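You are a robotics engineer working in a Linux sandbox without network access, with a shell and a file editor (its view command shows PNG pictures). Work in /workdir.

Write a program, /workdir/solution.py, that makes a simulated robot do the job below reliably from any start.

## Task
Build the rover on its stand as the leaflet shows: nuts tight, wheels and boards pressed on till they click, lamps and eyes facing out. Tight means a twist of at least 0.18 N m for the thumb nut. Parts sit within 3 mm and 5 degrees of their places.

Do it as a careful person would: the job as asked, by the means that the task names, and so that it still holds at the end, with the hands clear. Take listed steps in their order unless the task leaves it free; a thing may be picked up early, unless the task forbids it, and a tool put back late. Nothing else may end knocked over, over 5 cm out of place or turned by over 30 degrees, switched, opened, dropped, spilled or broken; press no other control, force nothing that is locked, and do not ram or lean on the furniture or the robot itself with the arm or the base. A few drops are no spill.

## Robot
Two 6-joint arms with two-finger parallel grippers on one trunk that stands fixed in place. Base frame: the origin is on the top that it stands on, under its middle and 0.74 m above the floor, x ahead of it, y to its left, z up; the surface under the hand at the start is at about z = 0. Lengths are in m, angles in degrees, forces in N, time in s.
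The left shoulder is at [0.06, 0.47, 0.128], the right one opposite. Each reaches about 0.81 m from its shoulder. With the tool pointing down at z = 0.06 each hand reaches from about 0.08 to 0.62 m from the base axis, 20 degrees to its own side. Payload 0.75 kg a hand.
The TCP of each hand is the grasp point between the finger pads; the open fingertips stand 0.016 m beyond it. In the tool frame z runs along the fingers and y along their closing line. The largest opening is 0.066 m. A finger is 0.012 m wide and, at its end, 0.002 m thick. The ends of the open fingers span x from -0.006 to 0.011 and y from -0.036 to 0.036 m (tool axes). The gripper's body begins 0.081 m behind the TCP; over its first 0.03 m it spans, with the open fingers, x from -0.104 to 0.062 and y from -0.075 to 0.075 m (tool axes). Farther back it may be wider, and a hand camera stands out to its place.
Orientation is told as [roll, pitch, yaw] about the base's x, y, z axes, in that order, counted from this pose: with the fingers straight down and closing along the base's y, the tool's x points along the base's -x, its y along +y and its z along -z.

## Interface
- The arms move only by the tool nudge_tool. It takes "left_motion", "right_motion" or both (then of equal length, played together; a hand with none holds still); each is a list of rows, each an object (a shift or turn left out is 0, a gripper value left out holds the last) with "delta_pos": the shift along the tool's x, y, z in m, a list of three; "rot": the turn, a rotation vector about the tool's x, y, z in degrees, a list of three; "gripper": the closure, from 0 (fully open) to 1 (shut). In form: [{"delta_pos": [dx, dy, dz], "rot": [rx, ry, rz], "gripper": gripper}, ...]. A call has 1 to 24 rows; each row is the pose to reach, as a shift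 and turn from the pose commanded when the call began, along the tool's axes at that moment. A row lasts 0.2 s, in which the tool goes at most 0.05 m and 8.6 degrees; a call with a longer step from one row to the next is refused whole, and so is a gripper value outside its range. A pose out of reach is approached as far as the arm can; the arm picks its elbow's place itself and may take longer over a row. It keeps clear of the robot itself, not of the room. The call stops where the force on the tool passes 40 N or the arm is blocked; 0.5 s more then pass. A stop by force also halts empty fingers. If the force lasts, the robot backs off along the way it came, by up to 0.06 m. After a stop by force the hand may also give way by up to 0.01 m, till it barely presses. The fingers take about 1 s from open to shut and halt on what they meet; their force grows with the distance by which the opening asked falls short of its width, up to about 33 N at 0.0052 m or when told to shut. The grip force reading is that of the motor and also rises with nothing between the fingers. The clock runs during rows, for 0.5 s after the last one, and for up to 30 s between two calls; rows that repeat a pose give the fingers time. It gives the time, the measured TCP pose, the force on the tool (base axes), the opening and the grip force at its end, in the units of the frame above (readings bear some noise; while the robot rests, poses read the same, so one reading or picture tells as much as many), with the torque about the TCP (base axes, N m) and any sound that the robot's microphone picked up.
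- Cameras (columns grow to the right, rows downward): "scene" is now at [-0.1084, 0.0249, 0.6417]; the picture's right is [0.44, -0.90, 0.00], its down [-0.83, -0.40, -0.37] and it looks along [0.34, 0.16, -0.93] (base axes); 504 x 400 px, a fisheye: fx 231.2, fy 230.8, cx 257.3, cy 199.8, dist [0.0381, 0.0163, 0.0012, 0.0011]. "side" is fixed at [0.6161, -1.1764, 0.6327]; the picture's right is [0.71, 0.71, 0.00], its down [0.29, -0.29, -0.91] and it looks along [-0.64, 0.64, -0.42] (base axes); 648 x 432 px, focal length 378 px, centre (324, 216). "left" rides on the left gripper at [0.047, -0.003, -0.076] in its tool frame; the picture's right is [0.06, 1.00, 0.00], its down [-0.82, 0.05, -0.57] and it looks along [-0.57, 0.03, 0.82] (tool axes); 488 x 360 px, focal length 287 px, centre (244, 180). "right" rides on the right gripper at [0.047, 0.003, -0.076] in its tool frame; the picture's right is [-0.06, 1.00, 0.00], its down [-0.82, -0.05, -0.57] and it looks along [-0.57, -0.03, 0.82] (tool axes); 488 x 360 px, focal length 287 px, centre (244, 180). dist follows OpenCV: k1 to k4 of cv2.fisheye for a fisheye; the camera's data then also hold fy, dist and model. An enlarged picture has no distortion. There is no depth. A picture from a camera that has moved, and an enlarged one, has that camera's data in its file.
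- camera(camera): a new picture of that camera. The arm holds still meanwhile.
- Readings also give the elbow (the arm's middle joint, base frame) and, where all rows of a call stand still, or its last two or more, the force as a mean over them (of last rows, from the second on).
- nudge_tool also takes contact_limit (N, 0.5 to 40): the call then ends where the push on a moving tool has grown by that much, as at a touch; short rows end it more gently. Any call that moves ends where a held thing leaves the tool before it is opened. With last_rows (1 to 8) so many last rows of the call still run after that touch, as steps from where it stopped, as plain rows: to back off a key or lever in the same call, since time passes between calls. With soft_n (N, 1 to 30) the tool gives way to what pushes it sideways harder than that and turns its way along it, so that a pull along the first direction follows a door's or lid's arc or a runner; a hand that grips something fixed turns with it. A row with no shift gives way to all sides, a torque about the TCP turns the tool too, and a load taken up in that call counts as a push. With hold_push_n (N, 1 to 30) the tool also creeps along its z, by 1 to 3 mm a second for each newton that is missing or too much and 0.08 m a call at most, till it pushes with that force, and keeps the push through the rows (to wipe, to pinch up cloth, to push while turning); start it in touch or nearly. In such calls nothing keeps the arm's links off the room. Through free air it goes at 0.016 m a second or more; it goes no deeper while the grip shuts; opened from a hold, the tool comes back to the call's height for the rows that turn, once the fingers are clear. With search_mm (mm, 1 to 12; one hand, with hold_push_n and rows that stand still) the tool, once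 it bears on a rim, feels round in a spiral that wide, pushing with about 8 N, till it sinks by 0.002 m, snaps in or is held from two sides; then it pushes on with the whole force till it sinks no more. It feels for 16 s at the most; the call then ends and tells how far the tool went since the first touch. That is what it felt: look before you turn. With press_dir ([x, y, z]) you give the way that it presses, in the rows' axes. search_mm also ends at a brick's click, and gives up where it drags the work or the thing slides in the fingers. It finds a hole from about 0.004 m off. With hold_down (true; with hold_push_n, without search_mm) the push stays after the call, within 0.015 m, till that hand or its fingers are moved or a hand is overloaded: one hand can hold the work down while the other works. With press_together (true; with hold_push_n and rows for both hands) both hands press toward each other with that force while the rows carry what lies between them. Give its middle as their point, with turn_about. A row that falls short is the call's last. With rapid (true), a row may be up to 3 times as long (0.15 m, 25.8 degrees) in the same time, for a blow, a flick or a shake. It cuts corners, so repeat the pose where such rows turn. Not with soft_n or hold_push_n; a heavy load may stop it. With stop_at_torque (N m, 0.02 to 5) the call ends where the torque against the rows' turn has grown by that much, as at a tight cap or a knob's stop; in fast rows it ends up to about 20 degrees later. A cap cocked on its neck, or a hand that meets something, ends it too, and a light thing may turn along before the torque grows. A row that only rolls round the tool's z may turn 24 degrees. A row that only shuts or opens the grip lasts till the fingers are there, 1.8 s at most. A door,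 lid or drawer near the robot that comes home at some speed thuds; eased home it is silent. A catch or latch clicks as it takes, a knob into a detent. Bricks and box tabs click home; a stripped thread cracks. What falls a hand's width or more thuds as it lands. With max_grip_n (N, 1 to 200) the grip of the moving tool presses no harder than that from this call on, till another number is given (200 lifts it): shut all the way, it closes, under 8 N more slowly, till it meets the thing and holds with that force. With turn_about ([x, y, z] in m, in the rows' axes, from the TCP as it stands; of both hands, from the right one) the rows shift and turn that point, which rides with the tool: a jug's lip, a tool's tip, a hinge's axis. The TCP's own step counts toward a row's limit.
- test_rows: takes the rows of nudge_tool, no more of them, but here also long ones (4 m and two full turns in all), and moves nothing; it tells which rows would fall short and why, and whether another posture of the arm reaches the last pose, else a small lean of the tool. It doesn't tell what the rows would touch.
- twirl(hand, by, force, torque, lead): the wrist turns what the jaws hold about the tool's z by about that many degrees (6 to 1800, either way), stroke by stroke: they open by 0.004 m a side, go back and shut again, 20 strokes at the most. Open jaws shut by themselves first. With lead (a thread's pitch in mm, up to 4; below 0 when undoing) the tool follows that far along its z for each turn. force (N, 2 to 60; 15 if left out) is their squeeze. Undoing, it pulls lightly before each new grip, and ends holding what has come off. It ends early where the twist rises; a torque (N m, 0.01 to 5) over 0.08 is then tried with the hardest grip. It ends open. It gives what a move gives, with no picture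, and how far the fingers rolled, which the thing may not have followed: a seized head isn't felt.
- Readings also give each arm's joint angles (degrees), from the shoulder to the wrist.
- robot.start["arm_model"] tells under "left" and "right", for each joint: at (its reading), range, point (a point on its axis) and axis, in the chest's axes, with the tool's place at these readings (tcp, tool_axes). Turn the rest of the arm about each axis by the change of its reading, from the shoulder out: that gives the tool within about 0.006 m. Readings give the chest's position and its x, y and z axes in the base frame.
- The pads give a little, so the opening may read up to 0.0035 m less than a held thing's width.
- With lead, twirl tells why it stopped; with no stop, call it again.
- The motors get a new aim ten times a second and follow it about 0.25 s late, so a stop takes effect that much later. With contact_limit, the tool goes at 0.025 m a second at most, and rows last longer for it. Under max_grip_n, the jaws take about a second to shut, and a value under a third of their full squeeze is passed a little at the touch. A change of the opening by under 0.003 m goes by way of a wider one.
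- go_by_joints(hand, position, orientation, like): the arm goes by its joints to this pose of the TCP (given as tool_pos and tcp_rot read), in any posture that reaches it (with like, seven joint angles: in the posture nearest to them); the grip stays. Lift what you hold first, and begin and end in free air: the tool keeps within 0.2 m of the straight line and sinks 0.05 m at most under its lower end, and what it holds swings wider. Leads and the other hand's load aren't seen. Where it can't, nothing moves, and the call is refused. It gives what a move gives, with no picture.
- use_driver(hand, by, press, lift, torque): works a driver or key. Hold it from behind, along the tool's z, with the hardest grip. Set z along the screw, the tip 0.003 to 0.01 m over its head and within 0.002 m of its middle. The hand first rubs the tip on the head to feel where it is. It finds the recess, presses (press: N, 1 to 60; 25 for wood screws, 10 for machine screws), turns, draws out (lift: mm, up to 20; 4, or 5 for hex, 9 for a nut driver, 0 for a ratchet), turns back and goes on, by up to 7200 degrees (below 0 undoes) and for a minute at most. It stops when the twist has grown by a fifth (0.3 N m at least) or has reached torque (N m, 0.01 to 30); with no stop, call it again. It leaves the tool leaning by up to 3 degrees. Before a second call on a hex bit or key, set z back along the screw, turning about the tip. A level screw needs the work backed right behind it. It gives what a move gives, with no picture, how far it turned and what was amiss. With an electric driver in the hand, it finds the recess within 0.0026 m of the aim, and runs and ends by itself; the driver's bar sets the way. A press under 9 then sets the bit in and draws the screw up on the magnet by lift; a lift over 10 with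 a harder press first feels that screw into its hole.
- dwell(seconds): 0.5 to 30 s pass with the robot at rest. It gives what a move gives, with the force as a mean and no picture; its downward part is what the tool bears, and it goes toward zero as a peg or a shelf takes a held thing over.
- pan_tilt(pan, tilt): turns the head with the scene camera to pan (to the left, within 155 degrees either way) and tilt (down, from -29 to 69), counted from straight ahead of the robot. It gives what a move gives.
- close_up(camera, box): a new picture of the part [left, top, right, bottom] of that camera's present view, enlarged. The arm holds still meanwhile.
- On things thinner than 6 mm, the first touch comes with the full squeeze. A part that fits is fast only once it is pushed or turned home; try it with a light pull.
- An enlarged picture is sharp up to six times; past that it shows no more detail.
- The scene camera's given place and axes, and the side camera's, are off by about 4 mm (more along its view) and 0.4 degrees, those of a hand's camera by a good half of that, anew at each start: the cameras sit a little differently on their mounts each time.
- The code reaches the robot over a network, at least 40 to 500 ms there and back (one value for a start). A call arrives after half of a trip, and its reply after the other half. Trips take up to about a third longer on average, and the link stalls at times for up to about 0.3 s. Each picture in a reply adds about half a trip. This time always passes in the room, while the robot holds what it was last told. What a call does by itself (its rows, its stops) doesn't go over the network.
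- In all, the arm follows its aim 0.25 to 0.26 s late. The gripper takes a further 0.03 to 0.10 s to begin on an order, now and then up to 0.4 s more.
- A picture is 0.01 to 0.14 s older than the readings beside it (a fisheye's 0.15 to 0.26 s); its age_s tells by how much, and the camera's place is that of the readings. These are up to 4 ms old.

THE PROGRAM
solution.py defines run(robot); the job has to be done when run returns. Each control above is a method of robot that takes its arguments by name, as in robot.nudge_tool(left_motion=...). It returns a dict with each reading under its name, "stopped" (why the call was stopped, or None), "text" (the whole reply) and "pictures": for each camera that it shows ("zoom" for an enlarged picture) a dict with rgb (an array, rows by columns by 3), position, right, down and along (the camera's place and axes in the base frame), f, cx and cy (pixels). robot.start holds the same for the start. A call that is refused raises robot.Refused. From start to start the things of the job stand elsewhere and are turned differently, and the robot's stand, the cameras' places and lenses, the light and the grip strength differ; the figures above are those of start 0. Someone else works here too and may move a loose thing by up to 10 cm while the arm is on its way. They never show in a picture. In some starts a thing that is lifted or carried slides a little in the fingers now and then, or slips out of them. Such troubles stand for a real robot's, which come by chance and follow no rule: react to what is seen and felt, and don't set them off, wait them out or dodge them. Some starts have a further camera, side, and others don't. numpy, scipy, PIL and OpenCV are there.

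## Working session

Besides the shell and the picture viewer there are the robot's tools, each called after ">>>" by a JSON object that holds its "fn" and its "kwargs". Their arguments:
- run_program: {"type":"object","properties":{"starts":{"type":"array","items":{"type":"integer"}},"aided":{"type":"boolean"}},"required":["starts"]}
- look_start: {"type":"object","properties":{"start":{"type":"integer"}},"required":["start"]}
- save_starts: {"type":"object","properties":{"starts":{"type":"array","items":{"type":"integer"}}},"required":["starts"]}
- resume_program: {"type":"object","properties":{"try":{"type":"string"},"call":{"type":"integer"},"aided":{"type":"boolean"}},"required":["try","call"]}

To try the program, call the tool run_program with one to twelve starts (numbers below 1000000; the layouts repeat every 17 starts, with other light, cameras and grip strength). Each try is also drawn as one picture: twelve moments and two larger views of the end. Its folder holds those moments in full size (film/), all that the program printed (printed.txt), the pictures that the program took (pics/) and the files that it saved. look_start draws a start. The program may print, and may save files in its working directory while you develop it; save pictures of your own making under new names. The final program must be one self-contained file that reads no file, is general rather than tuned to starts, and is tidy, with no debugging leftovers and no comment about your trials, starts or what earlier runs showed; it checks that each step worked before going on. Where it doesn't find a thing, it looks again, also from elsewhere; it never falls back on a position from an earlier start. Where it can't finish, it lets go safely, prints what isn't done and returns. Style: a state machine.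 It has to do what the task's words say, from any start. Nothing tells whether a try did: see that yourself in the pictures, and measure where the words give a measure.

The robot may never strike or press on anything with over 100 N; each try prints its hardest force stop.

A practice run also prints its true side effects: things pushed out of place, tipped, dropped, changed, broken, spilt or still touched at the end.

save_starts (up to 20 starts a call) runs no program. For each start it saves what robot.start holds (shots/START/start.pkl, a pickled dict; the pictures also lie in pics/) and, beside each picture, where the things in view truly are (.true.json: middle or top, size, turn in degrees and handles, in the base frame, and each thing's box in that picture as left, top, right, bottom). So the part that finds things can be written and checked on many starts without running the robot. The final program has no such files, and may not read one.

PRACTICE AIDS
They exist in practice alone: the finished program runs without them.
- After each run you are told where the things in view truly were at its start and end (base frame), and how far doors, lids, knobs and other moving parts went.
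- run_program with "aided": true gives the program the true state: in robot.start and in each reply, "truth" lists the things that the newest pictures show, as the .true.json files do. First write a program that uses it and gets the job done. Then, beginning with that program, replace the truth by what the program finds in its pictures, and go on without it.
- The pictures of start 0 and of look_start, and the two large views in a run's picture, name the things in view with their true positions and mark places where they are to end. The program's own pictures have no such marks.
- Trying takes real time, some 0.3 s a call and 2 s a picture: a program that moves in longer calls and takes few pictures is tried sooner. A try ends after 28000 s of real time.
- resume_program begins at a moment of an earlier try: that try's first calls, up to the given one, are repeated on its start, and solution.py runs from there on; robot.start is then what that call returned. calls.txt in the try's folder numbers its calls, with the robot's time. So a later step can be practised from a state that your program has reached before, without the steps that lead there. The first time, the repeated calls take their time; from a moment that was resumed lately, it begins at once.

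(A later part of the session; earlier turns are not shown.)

```bash
cd /workdir && ls -la . src dev tools old && wc -l src/*.py
```

```text
.:
total 52
drwxr-xr-x 11 agent agent 4096 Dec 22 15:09 .
drwxr-xr-x 22 root  root  4096 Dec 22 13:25 ..
drwxr-xr-x  3 agent agent 4096 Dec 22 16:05 dev
drwxr-xr-x  4 agent agent 4096 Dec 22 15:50 old
drwxr-xr-x  2 agent agent 4096 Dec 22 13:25 pics
drwxr-xr-x 56 agent agent 4096 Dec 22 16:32 runs
drwxr-xr-x 19 agent agent 4096 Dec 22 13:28 shots
-rw-r--r--  1 agent agent  798 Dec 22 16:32 solution.py
drwxr-xr-x  2 agent agent 4096 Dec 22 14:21 src
drwxr-xr-x  3 agent agent 4096 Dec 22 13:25 start0
drwxr-xr-x  2 agent agent 4096 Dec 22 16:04 tmp
drwxr-xr-x  3 agent agent 4096 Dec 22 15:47 tools

dev:
total 144
drwxr-xr-x  3 agent agent 4096 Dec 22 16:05 .
drwxr-xr-x 11 agent agent 4096 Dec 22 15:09 ..
drwxr-xr-x  2 agent agent 4096 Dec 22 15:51 __pycache__
-rw-r--r--  1 agent agent  577 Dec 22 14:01 an1.py
-rw-r--r--  1 agent agent  717 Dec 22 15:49 an10.py
-rw-r--r--  1 agent agent  592 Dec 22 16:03 an11.py
-rw-r--r--  1 agent agent  283 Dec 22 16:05 an12.py
-rw-r--r--  1 agent agent  602 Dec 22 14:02 an2.py
-rw-r--r--  1 agent agent  777 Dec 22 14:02 an3.py
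-rw-r--r--  1 agent agent 1029 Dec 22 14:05 an4.py
-rw-r--r--  1 agent agent 1914 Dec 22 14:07 an5.py
-rw-r--r--  1 agent agent 1622 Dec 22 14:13 an6.py
-rw-r--r--  1 agent agent 1675 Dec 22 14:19 an7.py
-rw-r--r--  1 agent agent  977 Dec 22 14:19 an8.py
-rw-r--r--  1 agent agent  890 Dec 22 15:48 an9.py
-rw-r--r--  1 agent agent 4394 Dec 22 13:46 ba.py
-rw-r--r--  1 agent agent 3167 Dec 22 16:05 ba2.py
-rw-r--r--  1 agent agent 3917 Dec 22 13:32 base.py
-rw-r--r--  1 agent agent  944 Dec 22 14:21 dry.py
-rw-r--r--  1 agent agent 2644 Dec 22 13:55 fing.py
-rw-r--r--  1 agent agent 6267 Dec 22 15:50 harness.py
-rw-r--r--  1 agent agent 1818 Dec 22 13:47 kin.py
-rw-r--r--  1 agent agent 1229 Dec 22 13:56 lib.py
-rw-r--r--  1 agent agent 7509 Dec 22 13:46 models.py
-rw-r--r--  1 agent agent 1323 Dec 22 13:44 ortho.py
-rw-r--r--  1 agent agent  277 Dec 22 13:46 ov.py
-rw-r--r--  1 agent agent 4456 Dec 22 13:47 params.json
-rw-r--r--  1 agent agent  965 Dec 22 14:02 plot.py
-rw-r--r--  1 agent agent 1136 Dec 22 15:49 rawlib.py
-rw-r--r--  1 agent agent 1594 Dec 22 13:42 reg.py
-rw-r--r--  1 agent agent 2628 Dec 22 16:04 replay.py
-rw-r--r--  1 agent agent 1225 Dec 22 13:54 stiff.py

old:
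total 16
drwxr-xr-x  4 agent agent 4096 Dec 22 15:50 .
drwxr-xr-x 11 agent agent 4096 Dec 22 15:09 ..
drwxr-xr-x  3 agent agent 4096 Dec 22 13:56 dev
drwxr-xr-x  2 agent agent 4096 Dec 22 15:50 src_ctx3

src:
total 100
drwxr-xr-x  2 agent agent  4096 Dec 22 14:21 .
drwxr-xr-x 11 agent agent  4096 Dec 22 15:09 ..
-rw-r--r--  1 agent agent  1925 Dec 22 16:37 a_geometry.py
-rw-r--r--  1 agent agent  9001 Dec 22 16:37 b_shapes.py
-rw-r--r--  1 agent agent  8060 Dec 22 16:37 c_kit.py
-rw-r--r--  1 agent agent 11179 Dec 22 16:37 d_vision.py
-rw-r--r--  1 agent agent 17976 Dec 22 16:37 e_arm.py
-rw-r--r--  1 agent agent 14756 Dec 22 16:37 f_bench.py
-rw-r--r--  1 agent agent  2990 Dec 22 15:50 g_leaflet.py
-rw-r--r--  1 agent agent 14648 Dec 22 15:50 h_job.py

tools:
total 44
drwxr-xr-x  3 agent agent 4096 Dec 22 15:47 .
drwxr-xr-x 11 agent agent 4096 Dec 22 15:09 ..
drwxr-xr-x  2 agent agent 4096 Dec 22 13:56 __pycache__
-rw-r--r--  1 agent agent  855 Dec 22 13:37 fr.py
-rw-r--r--  1 agent agent  598 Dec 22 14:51 lg.py
-rw-r--r--  1 agent agent  706 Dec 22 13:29 mont.py
-rw-r--r--  1 agent agent  729 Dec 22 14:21 ov.py
-rw-r--r--  1 agent agent  974 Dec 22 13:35 show.py
-rw-r--r--  1 agent agent  329 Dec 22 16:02 st.sh
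-rw-r--r--  1 agent agent  291 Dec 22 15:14 sub.py
-rw-r--r--  1 agent agent  573 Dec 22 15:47 tr.py
   82 src/a_geometry.py
  182 src/b_shapes.py
  155 src/c_kit.py
  199 src/d_vision.py
  367 src/e_arm.py
  281 src/f_bench.py
   62 src/g_leaflet.py
  352 src/h_job.py
 1680 total
```

```bash
cd /workdir && cat src/a_geometry.py src/b_shapes.py
```

```text
import copy
import re
from dataclasses import dataclass, replace
from itertools import product
from operator import itemgetter

import cv2
import numpy as np
from scipy.spatial import ConvexHull
from scipy.spatial.transform import Rotation


# ---------------------------------------------------------------- geometry
# Lengths are in mm and angles in degrees; a pose is a 4 x 4 matrix.

def shift(x=0.0, y=0.0, z=0.0):
    pose = np.eye(4)
    pose[:3, 3] = x, y, z
    return pose


def turn(x=0.0, y=0.0, z=0.0):
    """The pose that turns by a rotation vector."""
    pose = np.eye(4)
    pose[:3, :3] = cv2.Rodrigues(np.radians([x, y, z]).astype(float))[0]
    return pose


def pivot(point, rotation):
    """The pose that turns by a rotation vector about a point."""
    return shift(*point) @ turn(*rotation) @ shift(*-np.asarray(point))


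def twist(six):
    return shift(*six[:3]) @ turn(*six[3:])


def untwist(pose):
    return np.r_[pose[:3, 3], Rotation.from_matrix(pose[:3, :3]).as_rotvec(degrees=True)]


def inv(pose):
    out = np.eye(4)
    out[:3, :3] = pose[:3, :3].T
    out[:3, 3] = -pose[:3, :3].T @ pose[:3, 3]
    return out


def rigid(axes, origin):
    """The pose nearest to these axes (columns) at this origin."""
    u, _, vt = np.linalg.svd(axes)
    pose = shift(*origin)
    pose[:3, :3] = u @ vt
    return pose


def carry(pose, points):
    return np.asarray(points, float) @ pose[:3, :3].T + pose[:3, 3]


def unit(vectors):
    return vectors / (np.linalg.norm(vectors, axis=-1, keepdims=True) + 1e-12)


def dot(a, b):
    return np.einsum('...i,...i->...', a, b)


def norm(vector):
    return float(np.linalg.norm(vector))


def wrap(angle, period=360.0):
    return (angle + period / 2) % period - period / 2


def heading(pose):
    return float(np.degrees(np.arctan2(pose[1, 0], pose[0, 0])))


def lean(pose):
    return float(np.degrees(np.arccos(np.clip(pose[2, 2], -1, 1))))


# ---------------------------------------------------------------- shapes

def spread(length, spacing):
    """Places from 0 to 1, evenly along a length."""
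    count = int(round(length / spacing))
    return (np.arange(count) + 0.5) / max(count, 1)


class Solid:
    """A box, or a cylinder along `axis` in that box, with rounded edges."""

    def __init__(self, x, y, z, colour, rounding=0.0, weight=1.0, axis=None):
        self.lo, self.hi = np.sort(np.array([x, y, z], float), axis=1).T
        self.colour, self.rounding, self.weight, self.axis = colour, rounding, weight, axis

    def edges(self, spacing):
        """Rows of place in the box (0 to 1), tangent, both face normals, and a flank flag."""
        size, eye, rows = self.hi - self.lo, np.eye(3), []
        for a in range(3) if self.axis is None else [self.axis]:
            along, b, c = eye[a], eye[(a + 1) % 3], eye[(a + 2) % 3]
            if self.axis is None:
                rows += [np.r_[s * along + i * b + j * c, along, (2 * i - 1) * b, (2 * j - 1) * c, 0]
                         for i in (0, 1) for j in (0, 1) for s in spread(size[a], spacing)]
                continue
            rows += [np.r_[s * along + (b + c) / 2, side * along, b, c, 1]
                     for side in (-1, 1) for s in spread(size[a], spacing)]
            for s in spread(max(np.pi * size[(a + 1) % 3], 14 * spacing), spacing):
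                out = np.cos(2 * np.pi * s) * b + np.sin(2 * np.pi * s) * c
                rows += [np.r_[i * along + (b + c + out) / 2, np.cross(along, out), out, (2 * i - 1) * along, 0]
                         for i in (0, 1)]
        return np.array(rows).reshape(-1, 13)

    def hit(self, origin, rays):
        """Distance along each unit ray to the solid, infinite where it misses."""
        near, far = np.zeros(len(rays)), np.full(len(rays), np.inf)
        for a in range(3) if self.axis is None else [self.axis]:
            t0, t1 = (self.lo[a] - origin[a]) / rays[:, a], (self.hi[a] - origin[a]) / rays[:, a]
            near, far = np.maximum(near, np.minimum(t0, t1)), np.minimum(far, np.maximum(t0, t1))
        if self.axis is not None:
            across = [(self.axis + 1) % 3, (self.axis + 2) % 3]
            o, d = (origin - (self.lo + self.hi) / 2)[across], rays[:, across]
            a, b = dot(d, d), d @ o
            gap = b * b - a * (o @ o - (self.hi - self.lo)[across[0]] ** 2 / 4)
            root = np.sqrt(np.maximum(gap, 0))
            near = np.maximum(near, (-b - root) / a)
            far = np.where(gap > 0, np.minimum(far, (-b + root) / a), -1)
        return np.where(near < far, near, np.inf)

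    def distance(self, points):
        """About how far outside each point lies."""
        beyond = np.maximum(self.lo - points, points - self.hi)
        if self.axis is not None:
            across = [(self.axis + 1) % 3, (self.axis + 2) % 3]
            radial = np.linalg.norm((points - (self.lo + self.hi) / 2)[:, across], axis=1)
            beyond[:, across] = (radial - (self.hi - self.lo)[across[0]] / 2)[:, None]
        return beyond.max(1)


class Hull:
    """A convex solid given by its corners."""

    def __init__(self, corners, colour, weight=1.0):
        self.hull = ConvexHull(np.array(corners, float))
        self.lo, self.hi = self.hull.min_bound, self.hull.max_bound
        self.planes = np.unique(self.hull.equations.round(5), axis=0)
        self.colour, self.rounding, self.weight = colour, 0.0, weight

    def edges(self, spacing):
        hull, rows = self.hull, []
        for face, others in enumerate(hull.neighbors):
            for corner, other in enumerate(others):
                normals = hull.equations[[face, other], :3]
                if other > face and dot(*normals) < 0.95:
                    a, b = hull.points[np.delete(hull.simplices[face], corner)]
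                    rows += [np.r_[(a + s * (b - a) - self.lo) / (self.hi - self.lo), unit(b - a), normals.ravel(), 0]
                             for s in spread(norm(b - a), spacing)]
        return np.array(rows).reshape(-1, 13)

    def hit(self, origin, rays):
        slope = rays @ self.planes[:, :3].T + 1e-12
        t = -(self.planes[:, :3] @ origin + self.planes[:, 3]) / slope
        near, far = np.where(slope < 0, t, 0).max(1), np.where(slope > 0, t, np.inf).min(1)
        return np.where(np.maximum(near, 0) < far, near, np.inf)

    def distance(self, points):
        return (points @ self.planes[:, :3].T + self.planes[:, 3]).max(1)


class Shape:
    """A thing made of solids, with points spread along their edges."""

    def __init__(self, *solids, spacing=2.0):
        self.solids, self.spacing = solids, spacing
        self.lo = np.min([s.lo for s in solids], axis=0)
        self.hi = np.max([s.hi for s in solids], axis=0)
        self.middle, self.size = (self.lo + self.hi) / 2, norm(self.hi - self.lo)
        parts = [s.edges(spacing if s.weight else 4 * spacing) for s in solids]
        self.owner = np.repeat(np.arange(len(solids)), [len(p) for p in parts])
        rows = np.vstack(parts)
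        self.place, self.tangent, self.face1, self.face2 = np.split(rows[:, :12], 4, axis=1)
        self.flank = rows[:, 12] > 0
        lo, hi = (np.array([getattr(s, end) for s in solids])[self.owner] for end in ('lo', 'hi'))
        self.corner = lo + self.place * (hi - lo)
        self.radius = dot(hi - lo, np.abs(self.face1)) / 2 * self.flank
        self.rounding = np.array([s.rounding for s in solids])[self.owner] * ~self.flank
        self.weight = np.array([s.weight for s in solids])[self.owner]

    def box(self):
        return np.array([[x, y, z] for x in (self.lo[0], self.hi[0]) for y in (self.lo[1], self.hi[1])
                         for z in (self.lo[2], self.hi[2])])

    def resting_poses(self):
        """The ways to lie on level ground with the middle over the origin, upright first."""
        planes, poses = ConvexHull(self.corner - self.middle).equations, []
        for down in np.array([[0, 0, -1], [0, 0, 1], [1, 0, 0], [-1, 0, 0], [0, 1, 0], [0, -1, 0]]):
            for _ in range(4):
                *down, depth = planes[np.argmin(planes[:, :3] @ down / planes[:, 3])]
            tilt = Rotation.align_vectors([[0, 0, -1]], [down])[0].as_rotvec(degrees=True)
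            poses.append(shift(z=-depth) @ turn(*tilt) @ shift(*-self.middle))
        return poses

    def distance(self, points, most):
        """How far the nearest of the points lies outside, up to `most`."""
        points = points[np.all((points > self.lo - most) & (points < self.hi + most), axis=1)]
        return min(solid.distance(points).min(initial=most) for solid in self.solids) if len(points) else most

    def gap(self, other, pose, most=5.0):
        """The room between this shape and another that has `pose` in this one's frame."""
        corners = carry(pose, other.box())
        if np.any(corners.min(0) > self.hi + most) or np.any(corners.max(0) < self.lo - most):
            return most
        return min(self.distance(carry(pose, other.corner), most), other.distance(carry(inv(pose), self.corner), most))

    def outline(self, eye):
        """For each edge point as seen from `eye`: its sharp and its rounded place, the way
        out of the solid across the line of sight, and how well it can be measured."""
        sight = unit(self.corner - eye)
        out = unit(np.cross(self.tangent, sight))
        both = self.face1 + self.face2
        cos1, cos2 = -dot(self.face1, sight), -dot(self.face2, sight)
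        crease = (np.minimum(cos1, cos2) > 0) & ~self.flank
        out *= np.where(self.flank | (dot(out, both) > 0), 1, -1)[:, None]
        sharp = self.corner + out * self.radius[:, None]
        bulge = np.where(crease[:, None], both * 0.707, out)
        point = sharp + self.rounding[:, None] * (bulge - both)
        weight = self.weight * np.where(crease, 0.5 / (1 + (self.rounding / 0.4) ** 2), 1)
        weight = weight * (self.flank | (np.maximum(cos1, cos2) > 0))
        return sharp, point, out, weight


class Body:
    """A frame in the tree of poses, with a shape or without."""

    def __init__(self, name, parent=None, local=None, shape=None):
        self.name, self.parent, self.shape = name, parent, shape
        self.local = np.eye(4) if local is None else local

    @property
    def pose(self):
        return self.local if self.parent is None else self.parent.pose @ self.local

    @pose.setter
    def pose(self, pose):
        pose = pose if self.parent is None else inv(self.parent.pose) @ pose
        self.local = rigid(pose[:3, :3], pose[:3, 3])

    @property
    def middle(self):
        return carry(self.pose, self.shape.middle)

    @property
    def corners(self):
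        return carry(self.pose, self.shape.box())

    def attach(self, parent):
        pose, self.parent = self.pose, parent
        self.pose = pose

    def rides_on(self, other):
        return self is other or (self.parent is not None and self.parent.rides_on(other))
```

```bash
cd /workdir && cat src/c_kit.py
```

```text
# ---------------------------------------------------------------- the kit
# A part's frame lies in the middle of its underside; x points to the rover's rear.

BLACK, GREY, STEEL, WOOD = (35, 32, 30), (125, 118, 110), (140, 134, 128), (190, 160, 115)
ORANGE, YELLOW, WHITE, GREEN = (180, 80, 30), (190, 145, 20), (190, 175, 155), (35, 85, 40)
BLUE, PURPLE, TEAL, RED, ANY = (45, 70, 140), (90, 45, 115), (45, 95, 115), (160, 35, 28), (np.nan,) * 3
TRAY_FLOOR = 4.0
LARGE = 120.0  # a part of this size fills a hand's picture


def span(half, middle=0.0):
    return middle - half, middle + half


def rod(x, y, radius, z, colour, **more):
    return Solid(span(radius, x), span(radius, y), z, colour, axis=2, **more)


def axle(x, z, radius, y, colour, **more):
    return Solid(span(radius, x), y, span(radius, z), colour, axis=1, **more)


def hole(x, y, radius, z):
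    return rod(x, y, radius, (z - 0.05, z + 0.02), ANY, weight=0.5)


def finger_shape(side):
    def level(z, bulge=0.0):
        inner, outer = 0.078 * z, min(1.55 + 0.41 * z, 25)
        return [(x, side * y, z) for x, y in ((-5.05 - 0.36 * z - bulge / 4, inner), (5.05 + 0.315 * z, inner),
                                              (-5.05 - 0.21 * z - bulge, outer), (5.05 + 0.19 * z, outer))]

    return Shape(Hull(level(0) + level(32), BLACK), Hull(level(32) + level(48), BLACK, 0),
                 Hull(level(48) + level(63, 11) + level(75, 11), BLACK, 0), spacing=1.0)


def stand_shape():
    return Shape(Solid(span(72), span(52), (0, 7.6), STEEL, 0.6), Solid(span(52), span(24), (7.6, 31), STEEL, 0.9),
                 *(rod(42 * s, -13 * s, 3, (31, 39), ANY, rounding=1.5) for s in (1, -1)))


def chassis_shape():
    solids = [Solid((-68, 74), span(24), (0, 3), BLACK, 0.3), Solid((-26.7, 44.5), span(43), (0, 3), BLACK, 0.3)]
    solids.append(rod(-60, 0, 8, (-16, 0), WHITE, weight=0))
    for s in (1, -1):
        outer, inner, across = span(0.05, 42.9 * s), span(0.05, 18.2 * s), (18.2 * s, 43 * s)
        low = (((-24.6, 42.3), outer, 10.3), ((-24.6, 42.3), inner, 10.3), ((-26.7, -24.6), across, 12.3),
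               ((42.3, 44.5), across, 12.3), (span(0.05, 31.4 * s), span(17), 8))
        tall = (((-23, -16), outer), ((-8, -0.8), outer), ((-23, -0.8), inner))
        solids += [Solid(x, y, (3, z), BLACK, weight=0.5) for x, y, z in low]
        solids += [Solid(x, y, (10.3, 18.2), BLACK, weight=0.5) for x, y in tall]
        solids += [rod(54 * s, 0, 2.85, (3, 51), ANY, rounding=1.5), hole(42 * s, -13 * s, 3.6, 3)]
    return Shape(*solids)


def deck_shape():
    solids = [Solid((-83, 70), span(30), (0, 3), ORANGE, 0.4), Solid(span(20), span(3), (3, 8.8), ORANGE, 0.8, 0.3)]
    walls = [(span(0.05, x), span(24.6), 10.1) for x in (-82.6, -69.1)]
    for s in (1, -1):
        walls += [(span(28.2), span(0.05, y * s), 7.6) for y in (18.9, 29.9)]
        walls += [(span(0.05, x), (18.9 * s, 29.9 * s), 7.6) for x in span(28.2)]
        walls.append(((-82.6, -69.1), span(0.05, 24.6 * s), 10.1))
        solids.append(hole(54 * s, 0, 3.5, 3))
    return Shape(*solids, *(Solid(x, y, (3, z), ORANGE, weight=0.4) for x, y, z in walls))


def motor_shape(side):
    return Shape(Solid((-31.9, 5), span(9.4), (0, 22), YELLOW, 1.5),
                 axle(-21, 11.2, 2.6, (9.4 * side, 21.1 * side), WHITE, rounding=0.8),
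                 Solid((5, 11.8), span(8.2), span(10.8, 11.2), WHITE, 1.5, 0.5),
                 Solid((11.8, 27), span(8), span(10, 11.2), ANY, 4, 0),
                 Solid((27, 31.6), span(6.9), span(9.2, 11.2), BLACK, 2, 0.5), spacing=1.5)


def wheel_shape():
    """The wheel's frame lies in its middle; the hub points along y."""
    return Shape(axle(0, 0, 29.8, span(4.6), BLACK, rounding=1), axle(0, 0, 5.6, (4.6, 13.2), BLACK),
                 axle(0, 0, 2.8, (13.15, 13.22), ANY, weight=0.5), axle(0, 0, 7, (-4.8, -4.6), YELLOW), spacing=1.5)


def computer_shape():
    vents = [Solid(span(0.6, x), (0, 10.9), (10.95, 11.02), BLACK, weight=0.3) for x in range(-18, 19, 4)]
    return Shape(Solid(span(29.8), span(14.8), (0, 11), WHITE, 1.2), Solid(span(20), (-11.2, -6.9), (11, 15.3), BLACK, 1),
                 *vents, spacing=1.5)


def green_board_shape():
    return Shape(Solid(span(30), span(15), (8.3, 9.8), GREEN, 0.3),
                 Solid(span(28.9), (9.35, 14.8), (0, 8.3), BLACK), Solid(span(28.9), (-14.8, -3.9), (0, 8.3), BLACK),
                 Solid(span(1.65, -18), span(7), (9.8, 14.7), BLACK, 1),
                 Solid(span(2.45, 18), span(5), (9.8, 14.7), BLACK, 1),
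                 Solid(span(3.9), span(3.5, 4), (9.8, 10.8), BLACK, weight=0.5),
                 Solid(span(3), span(2, -8), (9.8, 10.8), BLACK, weight=0.5), spacing=1.5)


def small_board_shape(colour, chip):
    return Shape(Solid(span(8), span(10.95), (9.5, 11), colour, 0.3), Solid(span(7.85), span(10.85), (0, 9.5), BLACK),
                 chip, spacing=1.0)


def light_bar_shape():
    """The lamps face along -x."""
    lamps = [Solid((-3.6, -3), span(2.45, y), span(2.45, 10.9), WHITE, weight=0.5) for y in (-18, -6, 6, 18)]
    return Shape(Solid(span(3), span(25.8), (0, 17), WHITE, 1), Solid((-3.05, -2.5), span(24), (6.9, 15), BLACK),
                 *lamps, spacing=1.5)


def range_finder_shape():
    """The eyes face along -x."""
    eyes = [Solid((-11, -4), span(7.4, y), span(7.4, 17.7), ANY, axis=0, weight=0.5) for y in (-12, 12)]
    return Shape(Solid(span(4), span(21.9), (0, 26.9), RED, 1), *eyes, spacing=1.5)


def tray_shape(x, y, holders=()):
    rims = [Solid((x[0] + 10, x[1] - 10), side, (0, 12), GREY, 1, 0.3) for side in ((y[0], y[0] + 3), (y[1] - 3, y[1]))]
    rims += [Solid(side, (y[0] + 10, y[1] - 10), (0, 12), GREY, 1, 0.3) for side in ((x[0], x[0] + 3), (x[1] - 3, x[1]))]
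    return Shape(Solid(x, y, (0, TRAY_FLOOR), GREY, weight=0), *rims,
                 *(Solid(hx, hy, (TRAY_FLOOR, top), GREY) for hx, hy, top in holders), spacing=4.0)


GRIPPER_BODY = Shape(Solid((-59, 62), span(80), (93, 130), BLACK), Solid((62, 107), span(35), (93, 130), BLACK), spacing=12.0)
BATTERY = Shape(Solid(span(28.9), span(16.9), (0, 29.9), TEAL, 2))
SPACER = Shape(rod(0, 0, 8.03, (0, 34), WHITE), hole(0, 0, 3.4, 34), spacing=1.0)
NUT = Shape(rod(0, 0, 12.67, (4, 14), BLACK), rod(0, 0, 7, (0, 4), BLACK, weight=0), hole(0, 0, 3.3, 14), spacing=1.0)
BLUE_BOARD = small_board_shape(BLUE, Solid(span(2.9), span(2.9), (11, 12), BLACK, weight=0.5))
PURPLE_BOARD = small_board_shape(PURPLE, Solid(span(4.7), span(5.8), (11, 13.3), ANY, 0.3))

# How the kit is packed: each tray's shape, and its parts with their shapes and places.
PACKING = {
    'frame tray': (tray_shape((-198.1, 96.2), (-157.3, 67.1)), {
        'chassis': (chassis_shape(), shift(-3, 0, 21.7)),
        'deck': (deck_shape(), shift(5, -103, 13.7)),
        'battery': (BATTERY, shift(-143, 17, 4)),
        'front nut': (NUT, shift(-119, -61, 4)),
        'rear nut': (NUT, shift(-119, -113, 4)),
        'front spacer': (SPACER, shift(-167, -61, 4)),
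        'rear spacer': (SPACER, shift(-167, -113, 4))}),
    'electronics tray': (tray_shape((-152.5, 142.2), (-183, 40.4), (
        (span(22, 87.1), span(7, -145.2), 12), (span(22, -2.7), span(7, -136.3), 12),
        (span(4.2, -118), span(27.6, -24), 8.8), (span(4.2, -118), span(27.6, -114), 8.8),
        (span(5.6, -66.8), span(23.2, -124), 10.1))), {
        'right motor': (motor_shape(-1), shift(88, -3.5, 4)),
        'left motor': (motor_shape(1), shift(88, -77.5, 4)),
        'right wheel': (wheel_shape(), shift(87.1, -145.2, 34)),
        'left wheel': (wheel_shape(), shift(-2.7, -136.3, 34) @ turn(z=180)),
        'computer': (computer_shape(), shift(0, 0, 4)),
        'green board': (green_board_shape(), shift(0, -67, 4)),
        'blue board': (BLUE_BOARD, shift(-70, 4, 4)),
        'purple board': (PURPLE_BOARD, shift(-70, -52, 4)),
        'right light bar': (light_bar_shape(), shift(-118, -114, 4)),
        'left light bar': (light_bar_shape(), shift(-118, -24, 4)),
        'range finder': (range_finder_shape(), shift(-66.8, -124, 4))}),
}
```

```bash
cd /workdir && cat src/d_vision.py
```

```text
# ---------------------------------------------------------------- vision

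class View:
    """A pinhole picture taken by the camera `camera`, which is a Body."""

    def __init__(self, picture, camera):
        self.rgb, self.f, self.camera = picture['rgb'], picture['f'], camera
        self.centre = np.array([picture['cx'], picture['cy']]) - 0.5
        self.smooth = cv2.GaussianBlur(self.rgb.astype(np.float32), (0, 0), 0.8)

    def project(self, points):
        seen = carry(inv(self.camera.pose), points)
        depth = np.maximum(seen[..., 2:], 1.0)
        return self.f * seen[..., :2] / depth + self.centre, seen

    def contains(self, pixels, margin):
        return np.all((pixels > margin) & (pixels < np.array(self.rgb.shape[1::-1]) - 1 - margin), axis=-1)

    def sample(self, pixels, image=None):
        return cv2.remap(self.smooth if image is None else image, pixels.astype(np.float32), None,
                         cv2.INTER_LINEAR, borderMode=cv2.BORDER_REPLICATE)


def cast(scene, origin, rays):
    """The nearest solid along each ray: distance, body index, solid index and colour."""
    depth = np.full(len(rays), np.inf)
    which, solid_of = np.full(len(rays), -1), np.full(len(rays), -1)
    colour = np.full((len(rays), 3), np.nan)
    for index, body in enumerate(scene):
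        back = inv(body.pose)
        eye, way = carry(back, origin), rays @ back[:3, :3].T + 1e-9
        near = np.flatnonzero(Solid(*zip(body.shape.lo, body.shape.hi), None).hit(eye, way) < depth)
        if not len(near):
            continue
        hits = np.array([solid.hit(eye, way[near]) for solid in body.shape.solids])
        first, distance = hits.argmin(0), hits.min(0)
        closer = distance < depth[near]
        near, first = near[closer], first[closer]
        depth[near], which[near], solid_of[near] = distance[closer], index, first
        colour[near] = np.array([solid.colour for solid in body.shape.solids], float)[first]
    return depth, which, solid_of, colour


class Edges:
    """The edge points of `bodies` that a view should show, and the edges found near them."""

    def __init__(self, view, bodies, scene, gap=5.0):
        self.view, self.bodies = view, bodies
        eye, rows = view.camera.pose[:3, 3], []
        for index, body in enumerate(bodies):
            shape, pose = body.shape, body.pose
            sharp, point, out, weight = shape.outline(carry(inv(pose), eye))
            pixels, seen = view.project(carry(pose, point))
            share = np.minimum(1, shape.spacing * view.f / np.maximum(seen[:, 2], 1) / gap)
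            chosen = (np.arange(len(point)) * 0.618034) % 1 < share
            k = np.flatnonzero(chosen & (weight > 0.03) & (seen[:, 2] > 20) & view.contains(pixels, 3))
            rows.append(np.c_[point[k], carry(pose, sharp[k]), out[k] @ pose[:3, :3].T,
                              shape.tangent[k] @ pose[:3, :3].T, weight[k], k, shape.owner[k],
                              np.full(len(k), index), np.full(len(k), scene.index(body))])
        rows = np.vstack(rows)
        sharp, out, owner, own = rows[:, 3:6], rows[:, 6:9], rows[:, 14], rows[:, 16]
        distance = np.linalg.norm(sharp - eye, axis=1)
        aside = np.maximum(0.2, 0.9 * distance / view.f)
        rays = unit(np.vstack([sharp - out * aside[:, None], sharp + out * aside[:, None]]) - eye)
        depth, which, solid, colour = (np.stack(np.split(a, 2)) for a in cast(scene, eye, rays))
        mine = (which == own) & (solid == owner)
        depth = np.minimum(depth, 1e4)
        hidden = (~mine & (depth < distance - 1.0 - 4 * aside)).any(0)
        step = np.nan_to_num(colour[1] - colour[0])
        alike = (colour[0] == colour[1]).all(1)
        seam = alike & ~mine.all(0) & (np.abs(depth[0] - depth[1]) < 1.0 + 4 * aside)
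        keep = mine.any(0) & ~hidden & ~seam
        rows, step, alike = rows[keep], step[keep], alike[keep]
        self.points, self.index, self.body = rows[:, :3], rows[:, 13].astype(int), rows[:, 15].astype(int)
        self.clear = np.linalg.norm(step, axis=1) > 45
        self.step = unit(step)
        self.weight = rows[:, 12] * np.where(self.clear, 1.0, np.where(alike, 0.3, 0.5))
        self.pixels, seen = view.project(self.world())
        along = unit(view.project(self.world() + 0.1 * rows[:, 9:12])[0] - self.pixels)
        outward = view.project(self.world() + 0.1 * rows[:, 6:9])[0] - self.pixels
        self.normal = along[:, ::-1] * [1, -1]
        self.normal *= np.sign(dot(self.normal, outward))[:, None]
        self.along, self.scale = along, view.f / seen[:, 2]

    def __len__(self):
        return len(self.points)

    def world(self):
        poses = np.array([body.pose for body in self.bodies])[self.body]
        return np.einsum('nij,nj->ni', poses[:, :3, :3], self.points) + poses[:, :3, 3]

    def contrast(self, slope, level):
        """How much a colour slope across each edge point is like the one expected there."""
        size = np.linalg.norm(slope, axis=-1)
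        agree = dot(slope, self.step[:, None]) / (size + 1e-6)
        size = size * np.where(self.clear[:, None], np.clip(0.4 + agree, 0.05, 1), 1)
        ratio = (size / (3.0 + 0.045 * level)) ** 2
        return size, ratio / (1 + ratio)

    def seek(self, reach):
        """Keep the best few edges within `reach` pixels of each point, along its normal."""
        steps = np.arange(-reach - 2, reach + 3)
        line = self.pixels[:, None] + steps[None, :, None] * self.normal[:, None]
        profile = sum(self.view.sample(line + s * self.along[:, None]) for s in (-1.5, 0, 1.5)) / 3
        size, strength = self.contrast((profile[:, 2:] - profile[:, :-2]) / 2, profile[:, 1:-1].mean(-1))
        before, here, after = size[:, :-2], size[:, 1:-1], size[:, 2:]
        around = cv2.dilate(size.astype(np.float32), np.ones((1, 7), np.uint8))[:, 1:-1]
        peaks = strength[:, 1:-1] * ((here > before) & (here >= after)) * here / (around + 1e-6)
        peaks *= self.view.contains(line[:, 2:-2], 1)
        place = steps[2:-2] + np.clip((after - before) / (2 * (2 * here - before - after) + 1e-6), -0.5, 0.5)
        best = np.argsort(-peaks, axis=1)[:, :4]
        self.found, self.strength = (np.take_along_axis(a, best, axis=1) for a in (place, peaks))

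    def misses(self, width):
        """Each point's distance to its likeliest edge in pixels, and the belief in that edge."""
        pixels, seen = self.view.project(self.world())
        miss = self.found - dot(pixels - self.pixels, self.normal)[:, None]
        width = np.maximum(width, 0.2 * self.scale)[:, None]
        belief = self.strength / (1 + (miss / width) ** 2) ** 2
        best = belief.argmax(1)[:, None]
        return np.take_along_axis(miss, best, 1)[:, 0], np.take_along_axis(belief, best, 1)[:, 0], seen

    def slopes(self, seen):
        """How each point moves across its edge in the picture as it moves in the room."""
        across = np.c_[self.normal, -dot(self.normal, seen[:, :2]) / seen[:, 2]] * self.view.f / seen[:, 2:]
        return across @ self.view.camera.pose[:3, :3].T

    def trust(self, belief, width, worth):
        return self.weight * belief / ((0.6 ** 2 + (0.25 * self.scale) ** 2) / worth + (0.3 * width) ** 2)

    def slide(self, reach):
        """The shift of all points within `reach` pixels that meets most edges, and its score."""
        pitch = max(1.5, reach / 14)
        image = cv2.GaussianBlur(self.view.smooth, (0, 0), 0.6 * pitch)
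        grid = np.arange(-reach, reach + 0.1, pitch)
        shifts = np.stack(np.meshgrid(grid, grid), axis=-1).reshape(-1, 2)
        at, half = (self.pixels[:, None] + shifts).astype(np.float32), 0.6 * pitch * self.normal[:, None]
        outer, inner = self.view.sample(at + half, image), self.view.sample(at - half, image)
        strength = self.contrast((outer - inner) / 3, (outer[..., 1] + inner[..., 1]) / 2)[1]
        score = self.weight @ strength / self.weight.sum() * (1 - 0.1 * dot(shifts, shifts) / reach ** 2)
        return shifts[score.argmax()], score.max()


class Fit:
    """Moves the bodies in `free` till the edges of `bodies` lie on those in the views.

    `free` gives each movable body's doubt along and about its own axes. `reaches` are the
    search ranges of the rounds in pixels; `slide` is that of a first rough shift."""

    MOST_POINTS = 50  # points on one edge share their errors, so many are worth no more than this

    def __init__(self, views, bodies, scene, free, reaches=(10, 4), slide=0):
        self.free = list(free)
        self.first = [body.local for body in self.free]
        self.stiffness = 1 / np.maximum(np.concatenate([free[body] for body in self.free]), 1e-4) ** 2
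        for count, reach in enumerate(reaches):
            self.edges = [edges for edges in (Edges(view, bodies, scene) for view in views) if len(edges)]
            for edges in self.edges:
                if slide and not count:
                    sparse = Edges(edges.view, bodies, scene, gap=max(5, len(edges) / 40))
                    edges.pixels = edges.pixels + (sparse if len(sparse) else edges).slide(slide)[0]
                edges.seek(reach)
            if slide and not count:
                self.step(None)
            for width in np.geomspace(reach * 0.7, max(1.0, reach / 6), 6):
                self.step(width)

    def step(self, width):
        gone = np.concatenate([untwist(inv(first) @ body.local) for body, first in zip(self.free, self.first)])
        normal, pull = np.diag(self.stiffness), -self.stiffness * gone
        worth = 1 / (1 + sum(edges.weight.sum() for edges in self.edges) / self.MOST_POINTS)
        for edges in self.edges:
            miss, belief, seen = edges.misses(width or 1)
            if width is None:
                miss, belief = dot(edges.pixels - edges.view.project(edges.world())[0], edges.normal), 0.01
            rows, trust = self.jacobian(edges, seen), edges.trust(belief, width or 10, worth)
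            normal, pull = normal + rows.T @ (rows * trust[:, None]), pull + rows.T @ (trust * miss)
        self.covariance = np.linalg.inv(normal)
        for body, change in zip(self.free, (self.covariance @ pull).reshape(-1, 6)):
            body.local = body.local @ twist(change)

    def jacobian(self, edges, seen):
        slope, points, columns = edges.slopes(seen), edges.world(), []
        for body in self.free:
            sign = np.array([b.rides_on(body) for b in edges.bodies], float) - edges.view.camera.rides_on(body)
            pose = body.pose
            local = slope @ pose[:3, :3] * sign[edges.body, None]
            columns += [local, np.radians(np.cross(carry(inv(pose), points), local))]
        return np.hstack(columns)

    def match(self, bodies=None):
        """The share of the bodies' edge points that lie on edges, and how many were in sight."""
        met = total = 0.0
        for edges in self.edges:
            weight = edges.weight * np.array([bodies is None or body in bodies for body in edges.bodies])[edges.body]
            met, total = met + weight @ np.minimum(1, 2 * edges.misses(2.0)[1]), total + weight.sum()
        return met / max(total, 1e-6), total
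```

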